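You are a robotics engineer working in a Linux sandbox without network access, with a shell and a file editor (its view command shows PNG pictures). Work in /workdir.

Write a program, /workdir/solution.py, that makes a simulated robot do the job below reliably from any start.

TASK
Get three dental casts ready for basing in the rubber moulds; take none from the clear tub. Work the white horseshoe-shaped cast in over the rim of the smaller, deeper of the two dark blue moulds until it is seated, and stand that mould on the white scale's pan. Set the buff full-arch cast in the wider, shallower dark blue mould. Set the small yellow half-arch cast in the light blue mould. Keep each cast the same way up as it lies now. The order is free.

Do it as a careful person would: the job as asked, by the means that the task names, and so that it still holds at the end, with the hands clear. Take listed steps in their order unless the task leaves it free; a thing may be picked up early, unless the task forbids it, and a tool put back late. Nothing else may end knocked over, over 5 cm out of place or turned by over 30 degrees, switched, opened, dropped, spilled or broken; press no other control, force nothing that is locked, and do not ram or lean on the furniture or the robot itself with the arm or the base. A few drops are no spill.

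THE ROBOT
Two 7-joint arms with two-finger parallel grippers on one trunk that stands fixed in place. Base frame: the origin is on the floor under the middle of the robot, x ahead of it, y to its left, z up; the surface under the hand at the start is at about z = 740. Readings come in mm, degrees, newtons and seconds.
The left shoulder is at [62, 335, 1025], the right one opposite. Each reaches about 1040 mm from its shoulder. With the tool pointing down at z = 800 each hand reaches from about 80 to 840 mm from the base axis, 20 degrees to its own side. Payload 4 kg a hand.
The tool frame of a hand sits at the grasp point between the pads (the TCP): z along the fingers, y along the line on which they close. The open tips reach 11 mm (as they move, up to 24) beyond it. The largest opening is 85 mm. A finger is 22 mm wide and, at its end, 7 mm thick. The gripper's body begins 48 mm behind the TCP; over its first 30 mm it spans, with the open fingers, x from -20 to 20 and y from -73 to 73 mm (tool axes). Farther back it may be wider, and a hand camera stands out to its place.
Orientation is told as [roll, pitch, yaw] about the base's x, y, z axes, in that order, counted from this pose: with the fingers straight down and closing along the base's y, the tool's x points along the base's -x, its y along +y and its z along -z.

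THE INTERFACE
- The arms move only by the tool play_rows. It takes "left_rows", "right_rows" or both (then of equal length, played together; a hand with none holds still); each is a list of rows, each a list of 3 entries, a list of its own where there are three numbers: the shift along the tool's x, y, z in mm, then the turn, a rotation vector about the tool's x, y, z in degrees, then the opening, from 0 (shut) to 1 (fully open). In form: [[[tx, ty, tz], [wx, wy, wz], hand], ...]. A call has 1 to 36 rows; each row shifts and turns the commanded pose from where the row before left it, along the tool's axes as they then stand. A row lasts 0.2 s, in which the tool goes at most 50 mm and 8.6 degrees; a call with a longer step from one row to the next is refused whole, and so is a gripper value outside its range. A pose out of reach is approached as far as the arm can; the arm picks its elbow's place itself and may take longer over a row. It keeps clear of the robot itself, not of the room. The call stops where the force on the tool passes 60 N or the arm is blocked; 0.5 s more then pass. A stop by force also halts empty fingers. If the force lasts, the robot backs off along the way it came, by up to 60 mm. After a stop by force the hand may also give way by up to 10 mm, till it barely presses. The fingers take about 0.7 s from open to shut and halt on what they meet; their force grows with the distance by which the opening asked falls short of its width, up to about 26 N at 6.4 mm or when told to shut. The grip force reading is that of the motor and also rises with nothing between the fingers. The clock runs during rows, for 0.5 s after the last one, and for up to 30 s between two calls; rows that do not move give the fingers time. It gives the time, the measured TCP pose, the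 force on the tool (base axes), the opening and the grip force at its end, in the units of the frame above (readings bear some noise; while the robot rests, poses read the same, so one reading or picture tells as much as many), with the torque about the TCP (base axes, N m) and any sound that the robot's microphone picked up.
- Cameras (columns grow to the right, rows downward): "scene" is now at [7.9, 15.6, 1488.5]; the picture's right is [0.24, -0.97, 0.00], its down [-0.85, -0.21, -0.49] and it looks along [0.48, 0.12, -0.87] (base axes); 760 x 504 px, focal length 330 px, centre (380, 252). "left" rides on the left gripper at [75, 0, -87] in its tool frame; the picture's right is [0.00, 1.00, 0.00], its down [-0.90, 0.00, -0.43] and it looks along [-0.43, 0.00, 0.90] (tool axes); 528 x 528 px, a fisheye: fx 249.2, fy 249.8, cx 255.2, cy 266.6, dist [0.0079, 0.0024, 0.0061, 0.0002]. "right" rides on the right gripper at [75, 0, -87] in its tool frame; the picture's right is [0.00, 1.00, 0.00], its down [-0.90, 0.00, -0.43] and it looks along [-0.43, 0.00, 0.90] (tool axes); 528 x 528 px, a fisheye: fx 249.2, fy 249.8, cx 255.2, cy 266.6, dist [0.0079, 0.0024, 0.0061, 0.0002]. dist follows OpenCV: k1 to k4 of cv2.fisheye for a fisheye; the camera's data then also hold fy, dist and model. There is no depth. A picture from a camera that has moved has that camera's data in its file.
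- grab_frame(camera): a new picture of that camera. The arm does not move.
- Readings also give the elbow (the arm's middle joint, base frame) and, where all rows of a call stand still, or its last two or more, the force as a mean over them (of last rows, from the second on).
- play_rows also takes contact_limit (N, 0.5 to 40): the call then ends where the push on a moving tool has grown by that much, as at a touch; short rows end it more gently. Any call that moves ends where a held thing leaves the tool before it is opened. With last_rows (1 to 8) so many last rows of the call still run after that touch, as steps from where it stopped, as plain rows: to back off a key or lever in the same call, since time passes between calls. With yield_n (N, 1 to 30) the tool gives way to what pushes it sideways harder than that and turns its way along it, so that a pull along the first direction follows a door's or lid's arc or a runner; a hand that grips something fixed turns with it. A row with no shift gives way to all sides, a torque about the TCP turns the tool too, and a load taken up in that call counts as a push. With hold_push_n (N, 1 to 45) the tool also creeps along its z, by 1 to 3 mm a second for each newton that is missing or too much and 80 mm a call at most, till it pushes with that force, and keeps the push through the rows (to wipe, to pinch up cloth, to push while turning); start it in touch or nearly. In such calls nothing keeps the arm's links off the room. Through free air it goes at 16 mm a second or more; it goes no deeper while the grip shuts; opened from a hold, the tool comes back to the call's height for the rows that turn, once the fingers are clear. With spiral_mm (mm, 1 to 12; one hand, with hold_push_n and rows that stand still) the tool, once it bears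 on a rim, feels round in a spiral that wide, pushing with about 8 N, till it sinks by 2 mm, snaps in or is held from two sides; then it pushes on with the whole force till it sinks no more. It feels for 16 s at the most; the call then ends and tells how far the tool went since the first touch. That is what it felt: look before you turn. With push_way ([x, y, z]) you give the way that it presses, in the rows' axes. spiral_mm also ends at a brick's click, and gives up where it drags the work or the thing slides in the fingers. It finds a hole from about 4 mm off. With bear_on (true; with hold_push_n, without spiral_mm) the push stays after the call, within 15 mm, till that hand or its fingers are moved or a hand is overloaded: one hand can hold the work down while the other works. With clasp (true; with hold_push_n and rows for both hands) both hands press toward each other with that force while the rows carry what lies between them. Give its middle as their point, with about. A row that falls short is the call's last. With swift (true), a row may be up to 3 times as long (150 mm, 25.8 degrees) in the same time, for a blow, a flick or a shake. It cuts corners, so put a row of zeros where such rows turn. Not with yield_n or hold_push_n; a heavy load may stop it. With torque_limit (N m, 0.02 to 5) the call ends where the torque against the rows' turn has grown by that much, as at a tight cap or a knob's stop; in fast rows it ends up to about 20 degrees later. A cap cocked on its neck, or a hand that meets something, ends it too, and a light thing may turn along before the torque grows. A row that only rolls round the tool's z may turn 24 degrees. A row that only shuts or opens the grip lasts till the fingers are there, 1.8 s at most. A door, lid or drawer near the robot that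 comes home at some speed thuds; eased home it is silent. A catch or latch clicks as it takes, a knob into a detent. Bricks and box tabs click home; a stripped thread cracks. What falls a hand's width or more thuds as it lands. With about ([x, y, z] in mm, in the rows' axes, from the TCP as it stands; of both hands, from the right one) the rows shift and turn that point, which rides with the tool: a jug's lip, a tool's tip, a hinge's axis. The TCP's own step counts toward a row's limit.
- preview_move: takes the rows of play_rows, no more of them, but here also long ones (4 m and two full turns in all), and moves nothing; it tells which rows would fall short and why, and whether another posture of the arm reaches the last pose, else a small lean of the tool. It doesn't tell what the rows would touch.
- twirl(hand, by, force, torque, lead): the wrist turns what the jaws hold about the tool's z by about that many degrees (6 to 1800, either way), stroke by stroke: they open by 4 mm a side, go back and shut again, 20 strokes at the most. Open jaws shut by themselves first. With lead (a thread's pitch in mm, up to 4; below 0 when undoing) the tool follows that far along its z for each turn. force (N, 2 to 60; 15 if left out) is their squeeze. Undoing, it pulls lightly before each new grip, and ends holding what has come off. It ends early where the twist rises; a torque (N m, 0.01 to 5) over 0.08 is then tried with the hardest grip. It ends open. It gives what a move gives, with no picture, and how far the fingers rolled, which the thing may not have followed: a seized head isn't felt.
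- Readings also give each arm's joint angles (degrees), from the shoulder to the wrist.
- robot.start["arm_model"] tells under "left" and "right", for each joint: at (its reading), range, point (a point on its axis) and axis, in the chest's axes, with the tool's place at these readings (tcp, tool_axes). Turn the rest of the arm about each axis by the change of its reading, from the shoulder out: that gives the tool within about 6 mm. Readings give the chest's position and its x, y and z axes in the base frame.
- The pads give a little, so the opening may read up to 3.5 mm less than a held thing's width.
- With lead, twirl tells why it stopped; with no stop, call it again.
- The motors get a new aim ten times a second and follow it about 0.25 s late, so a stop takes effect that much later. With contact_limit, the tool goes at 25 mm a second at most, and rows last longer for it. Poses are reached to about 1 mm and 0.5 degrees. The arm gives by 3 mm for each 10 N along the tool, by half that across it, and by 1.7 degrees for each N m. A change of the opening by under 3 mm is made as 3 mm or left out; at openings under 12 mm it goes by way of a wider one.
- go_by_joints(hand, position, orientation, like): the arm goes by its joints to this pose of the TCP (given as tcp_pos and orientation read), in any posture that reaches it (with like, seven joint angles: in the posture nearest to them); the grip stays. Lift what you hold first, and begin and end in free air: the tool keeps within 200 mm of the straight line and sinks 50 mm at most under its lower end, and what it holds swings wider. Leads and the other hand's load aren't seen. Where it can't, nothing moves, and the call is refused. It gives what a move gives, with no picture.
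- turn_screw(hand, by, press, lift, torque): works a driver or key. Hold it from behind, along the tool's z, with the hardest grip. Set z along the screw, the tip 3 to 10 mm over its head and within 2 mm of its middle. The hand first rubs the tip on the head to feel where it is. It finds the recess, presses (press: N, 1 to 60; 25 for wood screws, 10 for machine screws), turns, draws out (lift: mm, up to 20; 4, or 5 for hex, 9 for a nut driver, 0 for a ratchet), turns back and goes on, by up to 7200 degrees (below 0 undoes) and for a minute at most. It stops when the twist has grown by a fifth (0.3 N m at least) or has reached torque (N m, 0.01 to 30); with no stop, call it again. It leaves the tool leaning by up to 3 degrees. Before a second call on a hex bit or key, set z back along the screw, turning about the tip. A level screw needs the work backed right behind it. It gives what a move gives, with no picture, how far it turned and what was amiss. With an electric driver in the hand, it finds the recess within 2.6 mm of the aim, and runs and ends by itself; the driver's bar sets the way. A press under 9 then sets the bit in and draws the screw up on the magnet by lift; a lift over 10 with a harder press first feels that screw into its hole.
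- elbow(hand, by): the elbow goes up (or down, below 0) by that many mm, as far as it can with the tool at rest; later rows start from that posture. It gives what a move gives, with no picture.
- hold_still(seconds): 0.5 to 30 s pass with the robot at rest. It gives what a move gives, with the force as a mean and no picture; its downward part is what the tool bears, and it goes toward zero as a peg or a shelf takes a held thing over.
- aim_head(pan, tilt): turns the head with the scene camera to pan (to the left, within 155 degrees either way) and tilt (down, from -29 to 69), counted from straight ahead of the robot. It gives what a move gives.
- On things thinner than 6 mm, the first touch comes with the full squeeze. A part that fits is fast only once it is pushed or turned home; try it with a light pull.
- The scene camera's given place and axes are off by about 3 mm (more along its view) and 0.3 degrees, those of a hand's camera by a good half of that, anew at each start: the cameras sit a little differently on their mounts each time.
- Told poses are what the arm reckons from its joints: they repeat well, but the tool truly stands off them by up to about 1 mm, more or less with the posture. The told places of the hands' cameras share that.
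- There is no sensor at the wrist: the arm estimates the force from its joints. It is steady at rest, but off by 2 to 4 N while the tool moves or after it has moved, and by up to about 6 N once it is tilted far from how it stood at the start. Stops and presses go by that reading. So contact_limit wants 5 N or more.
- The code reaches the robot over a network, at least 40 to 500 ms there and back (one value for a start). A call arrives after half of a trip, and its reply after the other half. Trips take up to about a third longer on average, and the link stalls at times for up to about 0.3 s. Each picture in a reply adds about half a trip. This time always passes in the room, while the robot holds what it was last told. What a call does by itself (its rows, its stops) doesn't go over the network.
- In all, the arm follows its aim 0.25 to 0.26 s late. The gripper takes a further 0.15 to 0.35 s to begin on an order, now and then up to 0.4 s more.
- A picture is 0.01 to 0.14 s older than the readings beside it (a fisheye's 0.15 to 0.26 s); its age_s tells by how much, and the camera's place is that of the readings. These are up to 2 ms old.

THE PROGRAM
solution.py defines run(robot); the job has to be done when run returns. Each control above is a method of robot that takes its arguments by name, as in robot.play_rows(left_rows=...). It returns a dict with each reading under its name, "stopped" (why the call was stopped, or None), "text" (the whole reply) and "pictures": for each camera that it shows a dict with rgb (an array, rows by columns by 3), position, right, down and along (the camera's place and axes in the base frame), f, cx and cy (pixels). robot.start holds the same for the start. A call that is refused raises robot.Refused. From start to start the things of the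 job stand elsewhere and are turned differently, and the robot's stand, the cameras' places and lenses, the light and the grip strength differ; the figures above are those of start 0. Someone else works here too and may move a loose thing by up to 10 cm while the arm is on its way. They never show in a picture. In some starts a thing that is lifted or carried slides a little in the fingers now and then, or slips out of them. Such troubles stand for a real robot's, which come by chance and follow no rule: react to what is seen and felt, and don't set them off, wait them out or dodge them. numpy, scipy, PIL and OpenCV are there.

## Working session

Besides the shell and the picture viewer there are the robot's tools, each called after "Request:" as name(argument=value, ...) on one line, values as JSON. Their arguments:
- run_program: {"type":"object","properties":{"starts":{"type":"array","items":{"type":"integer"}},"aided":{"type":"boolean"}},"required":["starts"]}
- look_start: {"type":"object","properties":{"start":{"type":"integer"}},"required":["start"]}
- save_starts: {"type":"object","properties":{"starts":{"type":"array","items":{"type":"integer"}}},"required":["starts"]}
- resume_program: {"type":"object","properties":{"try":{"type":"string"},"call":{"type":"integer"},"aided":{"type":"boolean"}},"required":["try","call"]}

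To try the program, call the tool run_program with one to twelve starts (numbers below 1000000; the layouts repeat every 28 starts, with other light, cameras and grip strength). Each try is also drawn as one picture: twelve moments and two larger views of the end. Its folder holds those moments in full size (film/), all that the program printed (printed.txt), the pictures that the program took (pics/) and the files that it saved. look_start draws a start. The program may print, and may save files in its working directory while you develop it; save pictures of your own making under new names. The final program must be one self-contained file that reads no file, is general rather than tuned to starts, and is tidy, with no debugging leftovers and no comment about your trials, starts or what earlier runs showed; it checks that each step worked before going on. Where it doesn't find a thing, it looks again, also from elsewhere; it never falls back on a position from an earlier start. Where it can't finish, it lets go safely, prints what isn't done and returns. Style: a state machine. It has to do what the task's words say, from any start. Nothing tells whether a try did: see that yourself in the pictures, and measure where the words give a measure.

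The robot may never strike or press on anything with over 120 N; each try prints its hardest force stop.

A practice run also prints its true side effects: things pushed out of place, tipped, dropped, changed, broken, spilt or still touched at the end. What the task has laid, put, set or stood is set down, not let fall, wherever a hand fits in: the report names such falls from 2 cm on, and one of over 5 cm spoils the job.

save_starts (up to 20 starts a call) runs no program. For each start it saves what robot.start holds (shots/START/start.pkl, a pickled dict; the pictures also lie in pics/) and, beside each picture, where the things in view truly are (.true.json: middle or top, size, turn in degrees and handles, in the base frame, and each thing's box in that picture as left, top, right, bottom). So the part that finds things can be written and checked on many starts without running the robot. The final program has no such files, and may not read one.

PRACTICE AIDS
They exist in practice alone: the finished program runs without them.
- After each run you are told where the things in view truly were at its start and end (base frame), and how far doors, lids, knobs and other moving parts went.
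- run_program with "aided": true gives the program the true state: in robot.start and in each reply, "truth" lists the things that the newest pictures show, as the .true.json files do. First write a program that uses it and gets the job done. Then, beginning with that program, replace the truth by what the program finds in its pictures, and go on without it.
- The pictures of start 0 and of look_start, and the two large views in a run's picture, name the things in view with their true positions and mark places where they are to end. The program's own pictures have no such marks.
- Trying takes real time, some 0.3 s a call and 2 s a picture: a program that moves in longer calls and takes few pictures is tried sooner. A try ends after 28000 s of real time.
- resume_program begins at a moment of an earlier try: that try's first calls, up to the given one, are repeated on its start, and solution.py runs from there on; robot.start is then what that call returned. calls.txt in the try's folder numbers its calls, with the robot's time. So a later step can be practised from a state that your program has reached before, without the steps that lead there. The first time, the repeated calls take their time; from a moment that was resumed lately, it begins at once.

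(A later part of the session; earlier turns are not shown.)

```bash
cd /workdir && cat src/f_plan.py dev/hook.py dev/dig.py
```

```text
# ---------------------------------------------------------------- planning

HOVER = 45.0
PAD = 22.0
TILTS = (0, 10, 18, 25, 30, 35, 40)
LONGEST_FALL = 17.0
REGRIP_COST, EASY_COST, HOPELESS_COST = 6.0, 15.0, 150.0


class Grip:
    """How a thing sits in a hand: its pose in a level frame at the TCP that faces along the hand's heading."""

    def __init__(self, arm, thing, hold, flip, tilt):
        self.arm, self.thing, self.hold, self.tilt, self.width = arm, thing, hold, tilt, hold.width
        cos, sin = unit(abs(tilt))
        reach = tip_reach(hold.width)
        self.tip_depth = reach * cos + PAD / 2 * sin
        low = max(hold.low - 4 * sin, 2.0)
        rise = hold.touch - low
        behind = rise * sin / cos
        ahead = min(rise * cos / max(sin, 1e-6), PAD / cos - behind)
        contact = np.copysign(1, tilt) * (reach * sin - PAD / 2 * cos + (ahead - behind) / 2)
        yaw = -(hold.direction + 90 + flip)
        self.local = np.array([*([contact, 0] - turn(hold[:2], yaw)), -low - self.tip_depth, yaw])

    def hand_for(self, pose):
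        heading = pose[3] - self.local[3]
        return np.array([*(pose[:2] - turn(self.local[:2], heading)), pose[2] - self.local[2], heading, self.tilt])

    def hover_for(self, pose):
        """Where the hand looks at the thing before it takes it: never leaning back, which spoils the view."""
        hand = raised(self.hand_for(pose), HOVER)
        return np.array([*hand[:4], max(self.tilt, 0)])

    def thing_at(self, hand):
        return compose(hand, self.local)

    def lowest(self, target):
        """How far above its seat the thing is when the finger tips have come down to the target's rim."""
        rim = target.rim - target.floor + 1 if target in MOULDS else -8.0
        return rim + self.local[2] + self.tip_depth

    def fall(self, target):
        return max(self.lowest(target), 0.0)

    def points(self, hand):
        return np.vstack([hand_at(hand, self.hold.width), self.thing.placed(self.thing_at(hand))])


# A move: a grip that sets its thing on a seat, or one that swings it over and lets go at a pose of the hand.
Move = namedtuple('Move', 'cost grip target seat release', defaults=(None,))


def seats_of(task, target_pose):
    return [seat._replace(pose=compose(target_pose, np.insert(seat.pose, 2, task.target.floor))) for seat in task.seats]


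def standing_cost(arm, hand, opening, terrain, bound):
    """The cost of working at this pose and of hovering over it; infinite once it passes the bound."""
    cost = max(arm.strain(hand), arm.strain(raised(hand, HOVER)))
    if cost < bound:
        cost += max(terrain.clash(hand_at(pose, opening)) for pose in (hand, raised(hand, HOVER)))
    return cost if cost < bound else np.inf


def best_seat(grip, target, seats, terrain, bound):
    best = Move(bound, None, target, None)
    for pose, cost, barred in seats:
        if grip.hold is not barred:
            hand = raised(grip.hand_for(pose), grip.fall(target))
            cost += standing_cost(grip.arm, hand, grip.hold.width + 10, terrain, best.cost - cost)
            best = Move(cost, grip, target, pose) if cost < best.cost else best
    return best


class Planner:
    """Chooses the arm, the hold and the seat for each move."""

    def __init__(self, room, arms):
        self.room, self.arms = room, arms
        self.misses = Counter()     # how often each hold and each tilt has failed
        self.favourite = None       # the arm that already stands at the thing
        self.spots = {}             # where on the bench there is room to set each thing down

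    def grips(self, thing):
        lying = self.room.lying[thing]
        holds = lying.holds + (lying.high_holds if lying.roll and self.room.props(thing) else [])
        for tilt, hold, arm, flip in itertools.product(TILTS, holds, self.arms, (0, 180)):
            if tilt <= hold.steepest:
                lean = (tilt / 20) ** 2 + 0.5 * (tilt > 0) + excess(tilt, 33, 3)
                doubt = 2 * (self.misses[hold] + self.misses[thing, arm, tilt])
                yield hold.cost + lean + doubt + 0.5 * (arm.sign < 0), Grip(arm, thing, hold, flip, tilt)

    def distrust(self, grip):
        self.misses.update([grip.hold, (grip.thing, grip.arm, grip.tilt)])

    def detour(self, arm, hand):
        """The cost of leaving the pose in which a hand already stands at the thing."""
        if self.favourite is None:
            return 0.0
        return 2.0 * (arm is not self.favourite) + min(abs(wrap(hand[3] - self.favourite.pose[3])) / 20, 1.5)

    def best_move(self, thing, start, target, seats, terrains, bound):
        """The cheapest way for one hand to take the thing at `start` and set it on one of the seats."""
        best = Move(bound, None, target, None)
        for cost, grip in self.grips(thing):
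            hand = grip.hand_for(start)
            cost += (grip.fall(target) / 10) ** 2 + self.detour(grip.arm, hand)
            if cost >= best.cost or grip.fall(target) > LONGEST_FALL:
                continue
            cost += standing_cost(grip.arm, hand, grip.hold.opening, terrains[0], best.cost - cost)
            if cost < best.cost:
                move = best_seat(grip, target, seats, terrains[1], best.cost - cost)
                if move.grip:
                    best = move._replace(cost=cost + move.cost)
        return best

    def righting(self, thing, start, terrain, bound):
        """The cheapest way to take an overturned cast by its ends and roll it back as far as the wrist can."""
        roll, hold = self.room.lying[thing].roll, self.room.lying[thing].holds[0]
        steepest, height = (80, 35) if roll > 170 else (65, 22)
        best = Move(bound, None, None, None)
        for arm, flip, tilt in itertools.product(self.arms, (0, 180), (-45, -35, -25, 0, 18, 30)):
            grip = Grip(arm, thing, hold, flip, tilt)
            hand = grip.hand_for(start)
            swung = np.clip(tilt + np.sign(unit(hand[3] - start[3])[0]) * (roll - 25), -35, steepest)
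            left = roll - abs(swung - tilt)
            if left > min(63, roll - 50):
                continue
            cost = abs(tilt) / 30 + excess(left, 50, 8) + 2 * self.misses[thing, arm, tilt] + self.detour(arm, hand)
            cost += arm.strain(grip.hover_for(start))
            cost += standing_cost(arm, hand, hold.opening, terrain, best.cost - cost)
            for spot, heading in itertools.product(self.spots[thing], range(-180, 180, 30)):
                release = np.array([*spot, BENCH + height, heading, swung])
                total = cost + gap(spot, start) / 200
                if total < best.cost:
                    total += standing_cost(arm, release, hold.opening, terrain, best.cost - total)
                    best = Move(total, grip, None, None, release) if total < best.cost else best
        return best

    def plan(self, task, favourite=None):
        """The next move toward the task: straight to the target, or first by way of a clear place on the bench."""
        room, thing, target = self.room, task.thing, task.target
        self.favourite = favourite
        self.spots = {shape: room.free_spots(shape, self.arms, 4) for shape in (thing, target) if shape.holds}
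        props = room.props(thing)
        terrains = room.terrain(thing, *props), room.terrain(thing, target)

        def last_move(poses, bound):
            if room.lying[thing].roll:
                return self.righting(thing, poses[thing], terrains[0], bound)
            return self.best_move(thing, poses[thing], target, seats_of(task, poses[target]), terrains, bound)

        best = Move(HOPELESS_COST, None, None, None) if props else last_move(room.poses, HOPELESS_COST)
        for moved in (thing,) if props else self.spots:
            if best.cost < REGRIP_COST + 3:
                break
            around = room.terrain(moved, *props), room.terrain(moved)
            for spot, yaw in itertools.product(self.spots[moved], range(-180, 180, 30)):
                stop = np.array([*spot, BENCH, yaw])
                first = self.best_move(moved, room.poses[moved], None, [Seat(stop, REGRIP_COST)], around, best.cost)
                if first.grip:
                    second = first._replace(cost=0) if props else last_move({**room.poses, moved: stop},
                                                                            best.cost - first.cost)
                    if second.grip:
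                        best = first._replace(cost=first.cost + second.cost)
        return best if best.grip else None


def route(arm, goal, terrain, grip=None):
    """Waypoints to the goal, clear of the clutter; a load goes over the bare bench where it can."""
    start, goal = arm.facing(arm.pose), arm.facing(goal)
    aside = turn(unit(bearing(goal - start)), 90)
    base = min(start[2], goal[2])
    ways = []
    for lift, detour in itertools.product((0, 20, 45, 70, 105), (0, 70, -70, 140, -140)):
        first, last = raised(start, max(base + lift - start[2], 0)), raised(goal, max(base + lift - goal[2], 0))
        via = (first + last) / 2 + [*(detour * aside), 0, 0, 0]
        if grip:
            ways.append((lift / 12 + abs(detour) / 70, [first, via, last, goal]))
        else:
            cost = abs(lift - min(70, 0.4 * gap(start, goal))) / 30 + abs(detour) / 50
            upright, low = via * [1, 1, 1, 1, 0], raised(via, base + lift - via[2])
            for extra, middle in ((0, via), (0.5, upright), (1, low)):
                ways.append((cost + extra, [first, middle, last, goal]))
    best, best_cost = None, np.inf
    for cost, way in sorted(ways, key=lambda way: way[0]):
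        if cost >= best_cost:
            break
        poses = arm.between([start, *way], 18, 12)
        cost += max(arm.strain(pose) for pose in poses[2:])
        if grip:
            cost += 0.4 * sum(terrain.hazard(grip.thing.hull(grip.thing_at(pose))) for pose in poses)
        if cost < best_cost:
            cost += max(terrain.clash(grip.points(pose) if grip else hand_at(pose, arm.opening)) for pose in poses)
        if cost < best_cost:
            best, best_cost = way, cost
    if best is None:
        raise Setback(f'the {arm.side} arm has no way to its goal')
    return best



# ======== development hook
import pickle, time, sys
_TN={WHITE:'white lower cast',BUFF:'buff upper cast',YELLOW:'numbered yellow part cast',DEEP:'medium base former',WIDE:'large base former',LIGHT:'small base former',SCALE:'kitchen scale pan'}
_T={}; _LOG=[]; _out=open('log.txt','w'); _S={'t':0}
def _p(*a):
    print(*[np.round(x,1).tolist() if isinstance(x,np.ndarray) else round(float(x),2) if isinstance(x,(float,np.floating)) else x for x in a],file=_out,flush=True)
def _tp(sh):
    sh=[s for s in _TN if s.name==sh.name][0]; t=_T.get(_TN[sh])
    if t is None: return None
    return np.array([*(np.array(t['top'][:2])+turn([0,-104],t['yaw'])),740,t['yaw']]) if sh is SCALE else np.array([*t['centre'][:2],t['foot_top_z'][0],t['yaw']],float)
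def _err(sh,p):
    t=_tp(sh)
    if t is None: return ''
    e=p-t; e[3]=wrap(e[3]); return 'err %s tilt %s'%(np.round(e,1).tolist(),_T[_TN[[s for s in _TN if s.name==sh.name][0]]].get('tilt'))
class _R:
    def __init__(s,r): s.r=r; s.start=r.start; s.Refused=r.Refused; s.n=0
    def __getattr__(s,k):
        def f(**a):
            rep=getattr(s.r,k)(**a); s.n+=1; _S['t']=rep.get('time_s',_S['t']); _S['n']=s.n
            _S['rep']=rep
            if k=='grab_frame':
                for t in rep.get('truth',[]): _T[t['name']]=t
            if rep.get('stopped') and 'as much as was asked' not in rep['stopped']: _p('   STOP',s.n,rep['stopped'][:90])
            return rep
        return f
_locate=locate
def locate(shape,photo,guess,shift,*a,**k):
    p,s=_locate(shape,photo,guess,shift,*a,**k)
    if shift<30 and not _S.get('quiet') and shape.name!='leaning cast':
        shape.roll or _p('    see',_S['n'],shape.name,'HAND' if k.get('free_height') else '',p,s,_err(shape,p))
        _LOG.append(('fit',shape.name,photo.pic,np.packbits(photo.clear>0),np.array(guess),p,s,_tp(shape),k.get('free_height')))
    return p,s
_rec=recognise
def recognise(shape,*a):
    r=_rec(shape,*a)
    if r[0].roll or (shape in CASTS and (_T.get(_TN[shape],{}).get('tilt') or 0)>30): _p('  !! lying',r[0].roll,r[1],r[2],_err(shape,r[1]))
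    return r
_sl=Room.spot_leaning
def _l(self,cast,*a):
    r=_sl(self,cast,*a)
    if r: _p('  !! leaning',cast.name,self.poses[cast],_err(cast,self.poses[cast]))
    return r
Room.spot_leaning=_l
_study=Room.study
def _st(self,photos):
    _S['quiet']=1; _study(self,photos); _S['quiet']=0; _LOG.append(('survey',[(p.pic,np.packbits(p.clear>0)) for p in photos],dict(_T)))
    _p('    study',' '.join('%s:%s'%(sh.name[:4]+('@%d'%self.lying[sh].roll if self.lying[sh].roll else ''),'none' if sh not in self.poses else self.poses[sh].round().astype(int).tolist() if _tp(sh) is None else round(gap(self.poses[sh],_tp(sh)))) for sh in _TN),'tub',self.tub)
Room.study=_st
_plan=Planner.plan
def _pl(*a):
    t=time.process_time(); m=_plan(*a)
    _p('    plan',a[1].thing.name,'none' if not m else '%s: %s tilt %d dir %s cost %.1f -> %s %s cpu %.1f'%(m.grip.thing.name,m.grip.arm.side,m.grip.tilt,'%d/%d'%(m.grip.hold.direction,m.grip.hold.low),m.cost,m.target and m.target.name,(m.seat if m.release is None else m.release).round().tolist(),time.process_time()-t)); return m
Planner.plan=_pl
_route=route
def route(arm,goal,terrain,grip=None):
    w=_route(arm,goal,terrain,grip); c=max(terrain.clash(grip.points(p) if grip else hand_at(p,arm.opening)) for p in arm.between([arm.pose,*w],18,12))
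    if c>7 or (grip and w[1][2]>max(goal[2],arm.pose[2])+5): _p('    route clash',c,'via',w[1],'goal',goal)
    return w
_feel=Arm.feel
def _f(self,pose,force):
    r=_feel(self,pose,force); _p('    feel',force,'left',r,'F',np.array(_S['rep'][self.side+'_ft_force']),'w',self.width,'touch' if _S['rep']['stopped'] else ''); return r
Arm.feel=_f
_so=Arm.set_opening
def _o(self,o):
    _so(self,o)
    if o==0: _p('    shut',self.width,_S['rep'][self.side+'_gripper_force'])
Arm.set_opening=_o
def _wrap(name):
    f=getattr(Job,name)
    def g(self):
        a=self.arm
        _p(name,_S.get('n'),'t',round(_S['t']),*(('w',a.width,'j',[round(j) for j in a.joints]) if a and name in('grasp','carry','verify','recover') else ()))
        try: return f(self)
        except Exception as e: _p('  !!',repr(e)); raise
    setattr(Job,name,g)
for _n in 'survey approach turn_over grasp refind carry lower verify press recover finish'.split(): _wrap(_n)
def run(robot):
    try: Job(_R(robot)).run()
    finally:
        import gzip; pickle.dump(_LOG,gzip.open('log.pkl.gz','wb',3))
_sight=Job.sight
def _sg(self,mould,over):
    r=_sight(self,mould,over); t=self.room.terrain()
    _p('    sight',relative(self.arm.pose,self.room.poses[mould])[:3].round(),'edge',t.edge,'x',self.arm.tcp[0],r); return r
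Job.sight=_sg
import sys,re,glob
for d in sorted(sum((glob.glob('runs/'+a) for a in sys.argv[1:]),[])):
    out=[]
    for l in open(d+'/log.txt'):
        l=l.rstrip()
        if 'feel' in l:
            f,left=int(l.split()[1]),float(l.split()[3])
            if (f==9 and left>1.5) or (f==7 and left>9 and ' w 7' not in l) or (f>=10 and not 6<left<10.5): out.append(l)
        elif 'plan' in l: out.append('   '+re.sub(r'plan \w+ \w+ | cpu.*| cast| mould|\[.*\]','',l).strip())
        elif 'route' in l:
            if float(l.split()[2])>10: out.append(l)
        elif '!!' in l: out.append(l[:90])
    if len(out)>4: print('==',d); print('\n'.join(out))
```

Request:
run_program(starts=[226,228,229,230,236,240,243,244,245,246,248,251])

```text
start 226: the program ran to its end; ended at 234 s after 110 calls; force stops 0; side effects: none; picture: runs/035_start226/film.png
truly, at the start (base frame, mm): white lower cast middle [457.0, 288.0, 752.0], turned 8.0 degrees; medium base former middle [589.0, 180.0, 754.0], turned -97.0 degrees; kitchen scale pan top [558.0, -150.0, 758.0], turned -90.0 degrees; buff upper cast middle [716.0, 255.0, 754.0], turned 154.0 degrees; large base former middle [541.0, 68.0, 750.0], turned -178.0 degrees; numbered yellow part cast middle [346.0, 244.0, 751.0], turned 175.0 degrees; small base former middle [355.0, 57.0, 756.0], turned 30.0 degrees; kitchen scale middle [540.0, -150.0, 749.0], turned -90.0 degrees; kitchen scale tare button middle [454.0, -205.0, 759.0], slid to -0.0 (shut 0.0, open 2.0); hollow printed model middle [406.0, 443.0, 754.0], turned -90.0 degrees; white cast scrap middle [542.0, 506.0, 767.0], turned -66.0 degrees; yellow cast scrap middle [595.0, 474.0, 778.0], turned -130.0 degrees; yellow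 cast scrap middle [577.0, 496.0, 774.0], turned -121.0 degrees; blue impression tray middle [601.0, 522.0, 782.0], turned 139.0 degrees; buff cast scrap middle [573.0, 517.0, 765.0], turned -144.0 degrees; yellow upper cast middle [585.0, 483.0, 757.0], turned 33.0 degrees
truly, at the end (base frame, mm): white lower cast middle [556.0, -149.0, 773.0], turned 92.0 degrees; medium base former middle [559.0, -149.0, 772.0], turned 91.0 degrees; kitchen scale pan top [558.0, -150.0, 758.0], turned -90.0 degrees; buff upper cast middle [541.0, 64.0, 758.0], turned 10.0 degrees; large base former middle [541.0, 68.0, 750.0], turned -178.0 degrees; numbered yellow part cast middle [350.0, 53.0, 755.0], turned 101.0 degrees; small base former middle [354.0, 58.0, 756.0], turned 29.0 degrees; hollow printed model middle [406.0, 443.0, 754.0], turned -90.0 degrees; printed arch model middle [438.0, 562.0, 751.0], turned -90.0 degrees; white cast scrap middle [542.0, 506.0, 767.0], turned -66.0 degrees; yellow cast scrap middle [577.0, 496.0, 774.0], turned -121.0 degrees; yellow cast scrap middle [572.0, 544.0, 772.0], turned -146.0 degrees; blue impression tray middle [601.0, 522.0, 782.0], turned 139.0 degrees; yellow cast scrap middle [595.0, 474.0, 778.0], turned -130.0 degrees; yellow cast scrap middle [591.0, 545.0, 784.0], turned -157.0 degrees; collet ring middle [438.0, 694.0, 753.0], turned to 0.0 degrees (shut 0.0, open 60.0)
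truly, parts that move: kitchen scale tare button slides from 0 (shut) to 2 (open) mm: -0 at the start, -0 to -0 on the way, -0 at the end; collet ring turns from 0 (shut) to 60 (open) degrees: 0 at the start, 0 to 0 on the way, 0 at the end
Done: the three casts are in their moulds, and the deep mould stands on the scale.

start 228: the program ran to its end; ended at 207 s after 110 calls; force stops 0; side effects: none; picture: runs/035_start228/film.png
truly, at the start (base frame, mm): white lower cast middle [572.0, 239.0, 752.0], turned -69.0 degrees; medium base former middle [636.0, 120.0, 754.0], turned 64.0 degrees; kitchen scale pan top [608.0, -200.0, 758.0], turned -90.0 degrees; buff upper cast middle [763.0, 292.0, 754.0], turned -80.0 degrees; large base former middle [578.0, -37.0, 750.0], turned 14.0 degrees; numbered yellow part cast middle [407.0, 123.0, 751.0], turned 49.0 degrees; small base former middle [378.0, -133.0, 756.0], turned 97.0 degrees; kitchen scale tare button middle [504.0, -255.0, 759.0], slid to -0.0 (shut 0.0, open 2.0); kitchen scale middle [590.0, -200.0, 749.0], turned -90.0 degrees; yellow cast scrap middle [645.0, 424.0, 778.0], turned -130.0 degrees; yellow cast scrap middle [628.0, 445.0, 774.0], turned -121.0 degrees; hollow printed model middle [456.0, 393.0, 754.0], turned -90.0 degrees; white cast scrap middle [592.0, 456.0, 767.0], turned -66.0 degrees; yellow upper cast middle [635.0, 433.0, 757.0], turned 33.0 degrees; blue impression tray middle [651.0, 471.0, 782.0], turned 139.0 degrees; buff cast scrap middle [624.0, 467.0, 765.0], turned -144.0 degrees
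truly, at the end (base frame, mm): white lower cast middle [603.0, -200.0, 773.0], turned 90.0 degrees; medium base former middle [606.0, -200.0, 772.0], turned 90.0 degrees; kitchen scale pan top [608.0, -200.0, 758.0], turned -90.0 degrees; buff upper cast middle [577.0, -30.0, 758.0], turned -157.0 degrees; large base former middle [578.0, -37.0, 750.0], turned 14.0 degrees; numbered yellow part cast middle [383.0, -137.0, 755.0], turned 163.0 degrees; small base former middle [378.0, -133.0, 756.0], turned 97.0 degrees; hollow printed model middle [456.0, 393.0, 754.0], turned -90.0 degrees; printed arch model middle [488.0, 512.0, 751.0], turned -90.0 degrees; collet ring middle [488.0, 644.0, 753.0], turned to 0.0 degrees (shut 0.0, open 60.0); handpiece middle [484.0, 648.0, 753.0], turned 53.0 degrees; white cast scrap middle [592.0, 456.0, 767.0], turned -66.0 degrees; kitchen scale tare button middle [504.0, -255.0, 759.0], slid to -0.0 (shut 0.0, open 2.0); yellow cast scrap middle [622.0, 494.0, 772.0], turned -146.0 degrees; yellow cast scrap middle [628.0, 445.0, 774.0], turned -121.0 degrees; yellow cast scrap middle [641.0, 494.0, 784.0], turned -157.0 degrees
truly, parts that move: kitchen scale tare button slides from 0 (shut) to 2 (open) mm: -0 at the start, -0 to -0 on the way, -0 at the end; collet ring turns from 0 (shut) to 60 (open) degrees: 0 at the start, 0 to 0 on the way, 0 at the end
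Done: the three casts are in their moulds, and the deep mould stands on the scale.

start 229: the program ran to its end; ended at 239 s after 109 calls; force stops 0; side effects: none; picture: runs/035_start229/film.png
truly, at the start (base frame, mm): white lower cast middle [616.0, 159.0, 752.0], turned -16.0 degrees; medium base former middle [460.0, 233.0, 754.0], turned -9.0 degrees; kitchen scale pan top [608.0, -200.0, 758.0], turned -90.0 degrees; buff upper cast middle [760.0, 268.0, 754.0], turned 26.0 degrees; large base former middle [793.0, -91.0, 750.0], turned 71.0 degrees; numbered yellow part cast middle [413.0, 83.0, 751.0], turned -61.0 degrees; small base former middle [397.0, -73.0, 756.0], turned 3.0 degrees; kitchen scale middle [590.0, -200.0, 749.0], turned -90.0 degrees; kitchen scale tare button middle [504.0, -255.0, 759.0], slid to -0.0 (shut 0.0, open 2.0); hollow printed model middle [456.0, 393.0, 754.0], turned -90.0 degrees; white cast scrap middle [592.0, 456.0, 767.0], turned -66.0 degrees; yellow cast scrap middle [645.0, 424.0, 778.0], turned -130.0 degrees; yellow cast scrap middle [628.0, 445.0, 774.0], turned -121.0 degrees; blue impression tray middle [651.0, 471.0, 782.0], turned 139.0 degrees; buff cast scrap middle [624.0, 467.0, 765.0], turned -144.0 degrees; yellow upper cast middle [635.0, 433.0, 757.0], turned 33.0 degrees
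truly, at the end (base frame, mm): white lower cast middle [607.0, -199.0, 773.0], turned 96.0 degrees; medium base former middle [609.0, -198.0, 772.0], turned 96.0 degrees; kitchen scale pan top [608.0, -200.0, 758.0], turned -90.0 degrees; buff upper cast middle [791.0, -88.0, 758.0], turned -79.0 degrees; large base former middle [793.0, -91.0, 750.0], turned 71.0 degrees; numbered yellow part cast middle [393.0, -78.0, 755.0], turned 69.0 degrees; small base former middle [397.0, -73.0, 756.0], turned 3.0 degrees; hollow printed model middle [456.0, 393.0, 754.0], turned -90.0 degrees; printed arch model middle [488.0, 512.0, 751.0], turned -90.0 degrees; collet ring middle [488.0, 644.0, 753.0], turned to 0.0 degrees (shut 0.0, open 60.0); handpiece middle [484.0, 648.0, 753.0], turned 53.0 degrees; white cast scrap middle [592.0, 456.0, 767.0], turned -66.0 degrees; kitchen scale tare button middle [504.0, -255.0, 759.0], slid to -0.0 (shut 0.0, open 2.0); yellow cast scrap middle [622.0, 494.0, 772.0], turned -146.0 degrees; yellow cast scrap middle [628.0, 445.0, 774.0], turned -121.0 degrees; yellow cast scrap middle [641.0, 494.0, 784.0], turned -157.0 degrees
truly, parts that move: kitchen scale tare button slides from 0 (shut) to 2 (open) mm: -0 at the start, -0 to -0 on the way, -0 at the end; collet ring turns from 0 (shut) to 60 (open) degrees: 0 at the start, 0 to 0 on the way, 0 at the end
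Done: the three casts are in their moulds, and the deep mould stands on the scale.

start 230: the program ran to its end; ended at 262 s after 136 calls; force stops 0; side effects: none; picture: runs/035_start230/film.png
truly, at the start (base frame, mm): white lower cast middle [602.0, 245.0, 752.0], turned -34.0 degrees; medium base former middle [401.0, 262.0, 754.0], turned -177.0 degrees; kitchen scale pan top [608.0, -250.0, 758.0], turned -90.0 degrees; buff upper cast middle [761.0, 264.0, 754.0], turned 179.0 degrees; large base former middle [592.0, -62.0, 750.0], turned -6.0 degrees; numbered yellow part cast middle [454.0, 118.0, 751.0], turned 130.0 degrees; small base former middle [397.0, -201.0, 756.0], turned 16.0 degrees; white cast scrap middle [592.0, 406.0, 767.0], turned -66.0 degrees; hollow printed model middle [456.0, 343.0, 754.0], turned -90.0 degrees; blue impression tray middle [651.0, 422.0, 782.0], turned 139.0 degrees; yellow cast scrap middle [627.0, 396.0, 774.0], turned -121.0 degrees; yellow cast scrap middle [645.0, 374.0, 778.0], turned -130.0 degrees; yellow cast scrap middle [641.0, 445.0, 784.0], turned -157.0 degrees; printed arch model middle [488.0, 462.0, 751.0], turned -90.0 degrees; yellow cast scrap middle [622.0, 444.0, 772.0], turned -146.0 degrees; buff cast scrap middle [623.0, 417.0, 765.0], turned -144.0 degrees
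truly, at the end (base frame, mm): white lower cast middle [606.0, -253.0, 773.0], turned 90.0 degrees; medium base former middle [608.0, -253.0, 772.0], turned 89.0 degrees; kitchen scale pan top [608.0, -250.0, 758.0], turned -90.0 degrees; buff upper cast middle [593.0, -57.0, 758.0], turned 179.0 degrees; large base former middle [592.0, -62.0, 750.0], turned -6.0 degrees; numbered yellow part cast middle [393.0, -200.0, 755.0], turned 82.0 degrees; small base former middle [397.0, -201.0, 756.0], turned 16.0 degrees; printed arch model middle [488.0, 462.0, 751.0], turned -90.0 degrees; hollow printed model middle [456.0, 343.0, 754.0], turned -90.0 degrees; handpiece middle [484.0, 598.0, 753.0], turned 53.0 degrees; collet ring middle [488.0, 594.0, 753.0], turned to 0.0 degrees (shut 0.0, open 60.0); kitchen scale tare button middle [504.0, -305.0, 759.0], slid to -0.0 (shut 0.0, open 2.0); white cast scrap middle [592.0, 406.0, 767.0], turned -66.0 degrees; premolar denture tooth middle [522.0, 633.0, 743.0], turned -40.0 degrees; pink wax rod middle [528.0, 628.0, 742.0], turned -141.0 degrees; yellow cast scrap middle [622.0, 444.0, 772.0], turned -146.0 degrees
truly, parts that move: collet ring turns from 0 (shut) to 60 (open) degrees: 0 at the start, 0 to 0 on the way, 0 at the end; kitchen scale tare button slides from 0 (shut) to 2 (open) mm: -0 at the start, -0 to -0 on the way, -0 at the end
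Setback: the left arm was stopped: stopped in row 4 (left hand): the held thing left the tool; the commanded pose is now the measured one
Done: the three casts are in their moulds, and the deep mould stands on the scale.

start 236: the program ran to its end; ended at 367 s after 189 calls; force stops 0; side effects: none; picture: runs/035_start236/film.png
truly, at the start (base frame, mm): white lower cast middle [610.0, 173.0, 752.0], turned -57.0 degrees; medium base former middle [415.0, 121.0, 754.0], turned 38.0 degrees; kitchen scale pan top [608.0, -250.0, 758.0], turned -90.0 degrees; buff upper cast middle [821.0, 383.0, 754.0], turned 78.0 degrees; large base former middle [412.0, -67.0, 750.0], turned -103.0 degrees; numbered yellow part cast middle [667.0, 8.0, 751.0], turned 110.0 degrees; small base former middle [535.0, -66.0, 756.0], turned 135.0 degrees; hollow printed model middle [456.0, 343.0, 754.0], turned -90.0 degrees; kitchen scale tare button middle [504.0, -305.0, 759.0], slid to -0.0 (shut 0.0, open 2.0); yellow cast scrap middle [645.0, 374.0, 778.0], turned -130.0 degrees; kitchen scale middle [590.0, -250.0, 749.0], turned -90.0 degrees; white cast scrap middle [592.0, 406.0, 767.0], turned -66.0 degrees; yellow cast scrap middle [627.0, 396.0, 774.0], turned -121.0 degrees; blue impression tray middle [651.0, 422.0, 782.0], turned 139.0 degrees; yellow upper cast middle [635.0, 383.0, 757.0], turned 33.0 degrees; buff cast scrap middle [623.0, 417.0, 765.0], turned -144.0 degrees
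truly, at the end (base frame, mm): white lower cast middle [607.0, -247.0, 773.0], turned 92.0 degrees; medium base former middle [608.0, -247.0, 772.0], turned 91.0 degrees; kitchen scale pan top [608.0, -250.0, 758.0], turned -90.0 degrees; buff upper cast middle [416.0, -68.0, 758.0], turned 88.0 degrees; large base former middle [412.0, -67.0, 750.0], turned -103.0 degrees; numbered yellow part cast middle [542.0, -68.0, 755.0], turned -152.0 degrees; small base former middle [535.0, -66.0, 756.0], turned 135.0 degrees; printed arch model middle [488.0, 462.0, 751.0], turned -90.0 degrees; hollow printed model middle [456.0, 343.0, 754.0], turned -90.0 degrees; handpiece middle [484.0, 598.0, 753.0], turned 53.0 degrees; collet ring middle [488.0, 594.0, 753.0], turned to 0.0 degrees (shut 0.0, open 60.0); kitchen scale tare button middle [504.0, -305.0, 759.0], slid to -0.0 (shut 0.0, open 2.0); white cast scrap middle [592.0, 406.0, 767.0], turned -66.0 degrees; yellow cast scrap middle [622.0, 444.0, 772.0], turned -146.0 degrees; yellow cast scrap middle [641.0, 445.0, 784.0], turned -157.0 degrees; yellow cast scrap middle [627.0, 396.0, 774.0], turned -121.0 degrees
truly, parts that move: kitchen scale tare button slides from 0 (shut) to 2 (open) mm: -0 at the start, -0 to -0 on the way, -0 at the end; collet ring turns from 0 (shut) to 60 (open) degrees: 0 at the start, 0 to 0 on the way, 0 at the end
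Setback: the left arm was stopped: stopped in row 5 (left hand): the held thing left the tool; the commanded pose is now the measured one
Setback: the right arm was stopped: stopped in row 9 (right hand): the held thing left the tool; the commanded pose is now the measured one
Setback: the right arm was stopped: stopped in row 4 (right hand): the held thing left the tool; the commanded pose is now the measured one
Done: the three casts are in their moulds, and the deep mould stands on the scale.

start 240: the program ran to its end; ended at 202 s after 109 calls; force stops 0; side effects: none; picture: runs/035_start240/film.png
truly, at the start (base frame, mm): white lower cast middle [683.0, 274.0, 752.0], turned -59.0 degrees; medium base former middle [377.0, 283.0, 754.0], turned -88.0 degrees; kitchen scale pan top [608.0, -150.0, 758.0], turned -90.0 degrees; buff upper cast middle [468.0, 280.0, 754.0], turned -15.0 degrees; large base former middle [668.0, 77.0, 750.0], turned -92.0 degrees; numbered yellow part cast middle [450.0, 140.0, 751.0], turned 136.0 degrees; small base former middle [457.0, 4.0, 756.0], turned -164.0 degrees; white cast scrap middle [592.0, 506.0, 767.0], turned -66.0 degrees; hollow printed model middle [456.0, 443.0, 754.0], turned -90.0 degrees; yellow cast scrap middle [645.0, 474.0, 778.0], turned -130.0 degrees; yellow cast scrap middle [628.0, 495.0, 774.0], turned -121.0 degrees; blue impression tray middle [651.0, 521.0, 782.0], turned 139.0 degrees; yellow cast scrap middle [641.0, 544.0, 784.0], turned -157.0 degrees; buff cast scrap middle [624.0, 517.0, 765.0], turned -144.0 degrees; yellow cast scrap middle [622.0, 544.0, 772.0], turned -146.0 degrees; yellow upper cast middle [635.0, 483.0, 757.0], turned 33.0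 degrees
truly, at the end (base frame, mm): white lower cast middle [603.0, -150.0, 773.0], turned 90.0 degrees; medium base former middle [605.0, -150.0, 772.0], turned 92.0 degrees; kitchen scale pan top [608.0, -150.0, 758.0], turned -90.0 degrees; buff upper cast middle [676.0, 78.0, 758.0], turned -24.0 degrees; large base former middle [668.0, 77.0, 750.0], turned -92.0 degrees; numbered yellow part cast middle [462.0, 10.0, 755.0], turned -91.0 degrees; small base former middle [457.0, 4.0, 756.0], turned -164.0 degrees; hollow printed model middle [456.0, 443.0, 754.0], turned -90.0 degrees; printed arch model middle [488.0, 562.0, 751.0], turned -90.0 degrees; white cast scrap middle [592.0, 506.0, 767.0], turned -66.0 degrees; handpiece middle [484.0, 698.0, 753.0], turned 53.0 degrees; yellow cast scrap middle [628.0, 495.0, 774.0], turned -121.0 degrees; yellow cast scrap middle [622.0, 544.0, 772.0], turned -146.0 degrees; blue impression tray middle [651.0, 521.0, 782.0], turned 139.0 degrees; yellow cast scrap middle [641.0, 544.0, 784.0], turned -157.0 degrees; yellow cast scrap middle [645.0, 474.0, 778.0], turned -130.0 degrees
truly, parts that move: collet ring turns from 0 (shut) to 60 (open) degrees: 0 at the start, 0 to 0 on the way, 0 at the end; kitchen scale tare button slides from 0 (shut) to 2 (open) mm: -0 at the start, -0 to -0 on the way, -0 at the end
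Done: the three casts are in their moulds, and the deep mould stands on the scale.

start 243: the program ran to its end; ended at 257 s after 141 calls; force stops 0; side effects: none; picture: runs/035_start243/film.png
truly, at the start (base frame, mm): white lower cast middle [382.0, 226.0, 752.0], turned 78.0 degrees; medium base former middle [511.0, 316.0, 754.0], turned 173.0 degrees; kitchen scale pan top [608.0, -200.0, 758.0], turned -90.0 degrees; buff upper cast middle [652.0, 327.0, 754.0], turned -86.0 degrees; large base former middle [811.0, -124.0, 750.0], turned 59.0 degrees; numbered yellow part cast middle [472.0, 172.0, 751.0], turned 172.0 degrees; small base former middle [388.0, -87.0, 756.0], turned -71.0 degrees; hollow printed model middle [456.0, 393.0, 754.0], turned -90.0 degrees; white cast scrap middle [592.0, 456.0, 767.0], turned -66.0 degrees; yellow cast scrap middle [645.0, 424.0, 778.0], turned -130.0 degrees; yellow cast scrap middle [628.0, 445.0, 774.0], turned -121.0 degrees; blue impression tray middle [651.0, 471.0, 782.0], turned 139.0 degrees; kitchen scale tare button middle [504.0, -255.0, 759.0], slid to -0.0 (shut 0.0, open 2.0); yellow cast scrap middle [641.0, 494.0, 784.0], turned -157.0 degrees; buff cast scrap middle [624.0, 467.0, 765.0], turned -144.0 degrees; yellow cast scrap middle [622.0, 494.0, 772.0], turned -146.0 degrees
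truly, at the end (base frame, mm): white lower cast middle [605.0, -200.0, 773.0], turned 89.0 degrees; medium base former middle [607.0, -200.0, 772.0], turned 90.0 degrees; kitchen scale pan top [608.0, -200.0, 758.0], turned -90.0 degrees; buff upper cast middle [805.0, -121.0, 758.0], turned -113.0 degrees; large base former middle [811.0, -124.0, 750.0], turned 59.0 degrees; numbered yellow part cast middle [384.0, -83.0, 755.0], turned -1.0 degrees; small base former middle [388.0, -87.0, 756.0], turned -71.0 degrees; hollow printed model middle [456.0, 393.0, 754.0], turned -90.0 degrees; printed arch model middle [488.0, 512.0, 751.0], turned -90.0 degrees; collet ring middle [488.0, 644.0, 753.0], turned to 0.0 degrees (shut 0.0, open 60.0); handpiece middle [484.0, 648.0, 753.0], turned 53.0 degrees; white cast scrap middle [592.0, 456.0, 767.0], turned -66.0 degrees; yellow cast scrap middle [622.0, 494.0, 772.0], turned -146.0 degrees; kitchen scale tare button middle [504.0, -255.0, 759.0], slid to -0.0 (shut 0.0, open 2.0); yellow cast scrap middle [628.0, 445.0, 774.0], turned -121.0 degrees; yellow cast scrap middle [641.0, 494.0, 784.0], turned -157.0 degrees
truly, parts that move: kitchen scale tare button slides from 0 (shut) to 2 (open) mm: -0 at the start, -0 to -0 on the way, -0 at the end; collet ring turns from 0 (shut) to 60 (open) degrees: 0 at the start, 0 to 0 on the way, 0 at the end
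Done: the three casts are in their moulds, and the deep mould stands on the scale.

start 244: the program ran to its end; ended at 230 s after 110 calls; force stops 0; side effects: none; picture: runs/035_start244/film.png
truly, at the start (base frame, mm): white lower cast middle [620.0, 305.0, 752.0], turned 129.0 degrees; medium base former middle [738.0, 223.0, 754.0], turned -104.0 degrees; kitchen scale pan top [608.0, -200.0, 758.0], turned -90.0 degrees; buff upper cast middle [446.0, 279.0, 754.0], turned 112.0 degrees; large base former middle [737.0, -33.0, 750.0], turned 92.0 degrees; numbered yellow part cast middle [563.0, 77.0, 751.0], turned -150.0 degrees; small base former middle [386.0, -173.0, 756.0], turned 65.0 degrees; kitchen scale tare button middle [504.0, -255.0, 759.0], slid to -0.0 (shut 0.0, open 2.0); hollow printed model middle [456.0, 393.0, 754.0], turned -90.0 degrees; kitchen scale middle [590.0, -200.0, 749.0], turned -90.0 degrees; yellow cast scrap middle [645.0, 424.0, 778.0], turned -130.0 degrees; white cast scrap middle [592.0, 456.0, 767.0], turned -66.0 degrees; yellow cast scrap middle [627.0, 446.0, 774.0], turned -121.0 degrees; blue impression tray middle [651.0, 472.0, 782.0], turned 139.0 degrees; yellow upper cast middle [635.0, 433.0, 757.0], turned 33.0 degrees; buff cast scrap middle [623.0, 467.0, 765.0], turned -144.0 degrees
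truly, at the end (base frame, mm): white lower cast middle [605.0, -197.0, 773.0], turned 107.0 degrees; medium base former middle [607.0, -196.0, 772.0], turned 107.0 degrees; kitchen scale pan top [608.0, -200.0, 758.0], turned -90.0 degrees; buff upper cast middle [730.0, -38.0, 758.0], turned 119.0 degrees; large base former middle [737.0, -33.0, 750.0], turned 92.0 degrees; numbered yellow part cast middle [388.0, -178.0, 755.0], turned 139.0 degrees; small base former middle [386.0, -172.0, 756.0], turned 65.0 degrees; hollow printed model middle [456.0, 393.0, 754.0], turned -90.0 degrees; printed arch model middle [488.0, 512.0, 751.0], turned -90.0 degrees; collet ring middle [488.0, 644.0, 753.0], turned to 0.0 degrees (shut 0.0, open 60.0); handpiece middle [484.0, 648.0, 753.0], turned 53.0 degrees; white cast scrap middle [592.0, 456.0, 767.0], turned -66.0 degrees; kitchen scale tare button middle [504.0, -255.0, 759.0], slid to -0.0 (shut 0.0, open 2.0); yellow cast scrap middle [622.0, 494.0, 772.0], turned -146.0 degrees; yellow cast scrap middle [627.0, 446.0, 774.0], turned -121.0 degrees; yellow cast scrap middle [641.0, 495.0, 784.0], turned -157.0 degrees
truly, parts that move: kitchen scale tare button slides from 0 (shut) to 2 (open) mm: -0 at the start, -0 to -0 on the way, -0 at the end; collet ring turns from 0 (shut) to 60 (open) degrees: 0 at the start, 0 to 0 on the way, 0 at the end
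Done: the three casts are in their moulds, and the deep mould stands on the scale.

start 245: the program ran to its end; ended at 214 s after 109 calls; force stops 0; side effects: none; picture: runs/035_start245/film.png
truly, at the start (base frame, mm): white lower cast middle [461.0, 320.0, 752.0], turned 169.0 degrees; medium base former middle [391.0, 226.0, 754.0], turned -86.0 degrees; kitchen scale pan top [608.0, -200.0, 758.0], turned -90.0 degrees; buff upper cast middle [792.0, 224.0, 754.0], turned -118.0 degrees; large base former middle [679.0, -16.0, 750.0], turned -172.0 degrees; numbered yellow part cast middle [668.0, 126.0, 751.0], turned -2.0 degrees; small base former middle [511.0, -26.0, 756.0], turned -46.0 degrees; white cast scrap middle [592.0, 456.0, 767.0], turned -66.0 degrees; yellow cast scrap middle [627.0, 446.0, 774.0], turned -121.0 degrees; yellow cast scrap middle [645.0, 424.0, 778.0], turned -130.0 degrees; blue impression tray middle [651.0, 472.0, 782.0], turned 139.0 degrees; buff cast scrap middle [623.0, 467.0, 765.0], turned -144.0 degrees; hollow printed model middle [456.0, 393.0, 754.0], turned -90.0 degrees; yellow cast scrap middle [641.0, 495.0, 784.0], turned -157.0 degrees; yellow cast scrap middle [622.0, 494.0, 772.0], turned -146.0 degrees; yellow upper cast middle [635.0, 433.0, 757.0], turned 33.0 degrees
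truly, at the end (base frame, mm): white lower cast middle [605.0, -202.0, 773.0], turned 91.0 degrees; medium base former middle [608.0, -203.0, 772.0], turned 90.0 degrees; kitchen scale pan top [608.0, -200.0, 758.0], turned -90.0 degrees; buff upper cast middle [679.0, -23.0, 758.0], turned -105.0 degrees; large base former middle [679.0, -16.0, 750.0], turned -172.0 degrees; numbered yellow part cast middle [503.0, -24.0, 755.0], turned 23.0 degrees; small base former middle [511.0, -26.0, 756.0], turned -46.0 degrees; hollow printed model middle [456.0, 393.0, 754.0], turned -90.0 degrees; printed arch model middle [488.0, 512.0, 751.0], turned -90.0 degrees; collet ring middle [488.0, 644.0, 753.0], turned to 0.0 degrees (shut 0.0, open 60.0); handpiece middle [484.0, 648.0, 753.0], turned 53.0 degrees; white cast scrap middle [592.0, 456.0, 767.0], turned -66.0 degrees; kitchen scale tare button middle [504.0, -255.0, 759.0], slid to -0.0 (shut 0.0, open 2.0); yellow cast scrap middle [622.0, 494.0, 772.0], turned -146.0 degrees; yellow cast scrap middle [627.0, 446.0, 774.0], turned -121.0 degrees; yellow cast scrap middle [641.0, 495.0, 784.0], turned -157.0 degrees
truly, parts that move: collet ring turns from 0 (shut) to 60 (open) degrees: 0 at the start, 0 to 0 on the way, 0 at the end; kitchen scale tare button slides from 0 (shut) to 2 (open) mm: -0 at the start, -0 to -0 on the way, -0 at the end
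Done: the three casts are in their moulds, and the deep mould stands on the scale.

start 246: the program ran to its end; ended at 219 s after 108 calls; force stops 0; side effects: none; picture: runs/035_start246/film.png
truly, at the start (base frame, mm): white lower cast middle [520.0, 271.0, 752.0], turned -134.0 degrees; medium base former middle [657.0, 180.0, 754.0], turned 87.0 degrees; kitchen scale pan top [658.0, -150.0, 758.0], turned -90.0 degrees; buff upper cast middle [840.0, 334.0, 754.0], turned -126.0 degrees; large base former middle [834.0, 28.0, 750.0], turned -84.0 degrees; numbered yellow part cast middle [666.0, 316.0, 751.0], turned -35.0 degrees; small base former middle [441.0, -98.0, 756.0], turned -25.0 degrees; kitchen scale tare button middle [554.0, -205.0, 759.0], slid to -0.0 (shut 0.0, open 2.0); kitchen scale middle [640.0, -150.0, 749.0], turned -90.0 degrees; hollow printed model middle [506.0, 443.0, 754.0], turned -90.0 degrees; white cast scrap middle [642.0, 506.0, 767.0], turned -66.0 degrees; printed arch model middle [538.0, 562.0, 751.0], turned -90.0 degrees; yellow cast scrap middle [678.0, 495.0, 774.0], turned -121.0 degrees; yellow cast scrap middle [695.0, 474.0, 778.0], turned -130.0 degrees; blue impression tray middle [701.0, 521.0, 782.0], turned 139.0 degrees; buff cast scrap middle [674.0, 517.0, 765.0], turned -144.0 degrees
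truly, at the end (base frame, mm): white lower cast middle [659.0, -154.0, 773.0], turned 118.0 degrees; medium base former middle [661.0, -153.0, 772.0], turned 120.0 degrees; kitchen scale pan top [658.0, -150.0, 758.0], turned -90.0 degrees; buff upper cast middle [837.0, 31.0, 758.0], turned -85.0 degrees; large base former middle [834.0, 28.0, 750.0], turned -84.0 degrees; numbered yellow part cast middle [434.0, -98.0, 755.0], turned 44.0 degrees; small base former middle [441.0, -98.0, 756.0], turned -25.0 degrees; hollow printed model middle [506.0, 443.0, 754.0], turned -90.0 degrees; printed arch model middle [538.0, 562.0, 751.0], turned -90.0 degrees; white cast scrap middle [642.0, 506.0, 767.0], turned -66.0 degrees; collet ring middle [538.0, 694.0, 753.0], turned to 0.0 degrees (shut 0.0, open 60.0); handpiece middle [534.0, 698.0, 753.0], turned 53.0 degrees; yellow cast scrap middle [678.0, 495.0, 774.0], turned -121.0 degrees; yellow cast scrap middle [672.0, 544.0, 772.0], turned -146.0 degrees; kitchen scale tare button middle [554.0, -205.0, 759.0], slid to -0.0 (shut 0.0, open 2.0); blue impression tray middle [701.0, 521.0, 782.0], turned 139.0 degrees
truly, parts that move: kitchen scale tare button slides from 0 (shut) to 2 (open) mm: -0 at the start, -0 to -0 on the way, -0 at the end; collet ring turns from 0 (shut) to 60 (open) degrees: 0 at the start, 0 to 0 on the way, 0 at the end
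Done: the three casts are in their moulds, and the deep mould stands on the scale.

start 248: the program ran to its end; ended at 242 s after 124 calls; force stops 0; side effects: none; picture: runs/035_start248/film.png
truly, at the start (base frame, mm): white lower cast middle [427.0, 234.0, 752.0], turned -109.0 degrees; medium base former middle [743.0, 133.0, 754.0], turned -167.0 degrees; kitchen scale pan top [658.0, -200.0, 758.0], turned -90.0 degrees; buff upper cast middle [856.0, 389.0, 754.0], turned -74.0 degrees; large base former middle [565.0, -36.0, 750.0], turned -20.0 degrees; numbered yellow part cast middle [598.0, 155.0, 751.0], turned 160.0 degrees; small base former middle [448.0, -145.0, 756.0], turned 7.0 degrees; kitchen scale tare button middle [554.0, -255.0, 759.0], slid to -0.0 (shut 0.0, open 2.0); kitchen scale middle [640.0, -200.0, 749.0], turned -90.0 degrees; hollow printed model middle [506.0, 393.0, 754.0], turned -90.0 degrees; white cast scrap middle [642.0, 456.0, 767.0], turned -66.0 degrees; yellow cast scrap middle [695.0, 424.0, 778.0], turned -130.0 degrees; printed arch model middle [538.0, 512.0, 751.0], turned -90.0 degrees; yellow cast scrap middle [678.0, 445.0, 774.0], turned -121.0 degrees; blue impression tray middle [701.0, 471.0, 782.0], turned 139.0 degrees; yellow upper cast middle [685.0, 433.0, 757.0], turned 33.0 degrees
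truly, at the end (base frame, mm): white lower cast middle [653.0, -201.0, 773.0], turned 89.0 degrees; medium base former middle [656.0, -202.0, 772.0], turned 90.0 degrees; kitchen scale pan top [658.0, -200.0, 758.0], turned -90.0 degrees; buff upper cast middle [566.0, -31.0, 758.0], turned 167.0 degrees; large base former middle [565.0, -36.0, 750.0], turned -20.0 degrees; numbered yellow part cast middle [444.0, -150.0, 755.0], turned 72.0 degrees; small base former middle [448.0, -145.0, 756.0], turned 7.0 degrees; hollow printed model middle [506.0, 393.0, 754.0], turned -90.0 degrees; printed arch model middle [538.0, 512.0, 751.0], turned -90.0 degrees; handpiece middle [534.0, 648.0, 753.0], turned 53.0 degrees; collet ring middle [538.0, 644.0, 753.0], turned to 0.0 degrees (shut 0.0, open 60.0); white cast scrap middle [642.0, 456.0, 767.0], turned -66.0 degrees; kitchen scale tare button middle [554.0, -255.0, 759.0], slid to -0.0 (shut 0.0, open 2.0); yellow cast scrap middle [672.0, 494.0, 772.0], turned -146.0 degrees; yellow cast scrap middle [678.0, 445.0, 774.0], turned -121.0 degrees; buff cast scrap middle [674.0, 467.0, 765.0], turned -144.0 degrees
truly, parts that move: kitchen scale tare button slides from 0 (shut) to 2 (open) mm: -0 at the start, -0 to -0 on the way, -0 at the end; collet ring turns from 0 (shut) to 60 (open) degrees: 0 at the start, 0 to 0 on the way, 0 at the end
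Done: the three casts are in their moulds, and the deep mould stands on the scale.

start 251: the program ran to its end; ended at 209 s after 108 calls; force stops 0; side effects: none; picture: runs/035_start251/film.png
truly, at the start (base frame, mm): white lower cast middle [397.0, 54.0, 752.0], turned 26.0 degrees; medium base former middle [378.0, 299.0, 754.0], turned -127.0 degrees; kitchen scale pan top [558.0, -200.0, 758.0], turned -90.0 degrees; buff upper cast middle [754.0, 246.0, 754.0], turned 152.0 degrees; large base former middle [517.0, 12.0, 750.0], turned 141.0 degrees; numbered yellow part cast middle [504.0, 233.0, 751.0], turned -55.0 degrees; small base former middle [361.0, -83.0, 756.0], turned -43.0 degrees; kitchen scale middle [540.0, -200.0, 749.0], turned -90.0 degrees; kitchen scale tare button middle [454.0, -255.0, 759.0], slid to -0.0 (shut 0.0, open 2.0); hollow printed model middle [406.0, 393.0, 754.0], turned -90.0 degrees; yellow cast scrap middle [595.0, 424.0, 778.0], turned -130.0 degrees; white cast scrap middle [542.0, 456.0, 767.0], turned -66.0 degrees; yellow cast scrap middle [578.0, 445.0, 774.0], turned -121.0 degrees; blue impression tray middle [601.0, 471.0, 782.0], turned 139.0 degrees; yellow upper cast middle [585.0, 433.0, 757.0], turned 33.0 degrees; buff cast scrap middle [574.0, 467.0, 765.0], turned -144.0 degrees
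truly, at the end (base frame, mm): white lower cast middle [560.0, -201.0, 773.0], turned -78.0 degrees; medium base former middle [558.0, -201.0, 772.0], turned -77.0 degrees; kitchen scale pan top [558.0, -200.0, 758.0], turned -90.0 degrees; buff upper cast middle [516.0, 10.0, 758.0], turned -29.0 degrees; large base former middle [517.0, 12.0, 750.0], turned 141.0 degrees; numbered yellow part cast middle [357.0, -82.0, 755.0], turned 26.0 degrees; small base former middle [361.0, -83.0, 756.0], turned -43.0 degrees; hollow printed model middle [406.0, 393.0, 754.0], turned -90.0 degrees; printed arch model middle [438.0, 512.0, 751.0], turned -90.0 degrees; white cast scrap middle [542.0, 456.0, 767.0], turned -66.0 degrees; collet ring middle [438.0, 644.0, 753.0], turned to 0.0 degrees (shut 0.0, open 60.0); handpiece middle [434.0, 648.0, 753.0], turned 53.0 degrees; yellow cast scrap middle [572.0, 494.0, 772.0], turned -146.0 degrees; yellow cast scrap middle [578.0, 445.0, 774.0], turned -121.0 degrees; yellow cast scrap middle [591.0, 494.0, 784.0], turned -157.0 degrees; blue impression tray middle [601.0, 471.0, 782.0], turned 139.0 degrees
truly, parts that move: kitchen scale tare button slides from 0 (shut) to 2 (open) mm: -0 at the start, -0 to -0 on the way, -0 at the end; collet ring turns from 0 (shut) to 60 (open) degrees: 0 at the start, 0 to 0 on the way, 0 at the end
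Done: the three casts are in their moulds, and the deep mould stands on the scale.
```

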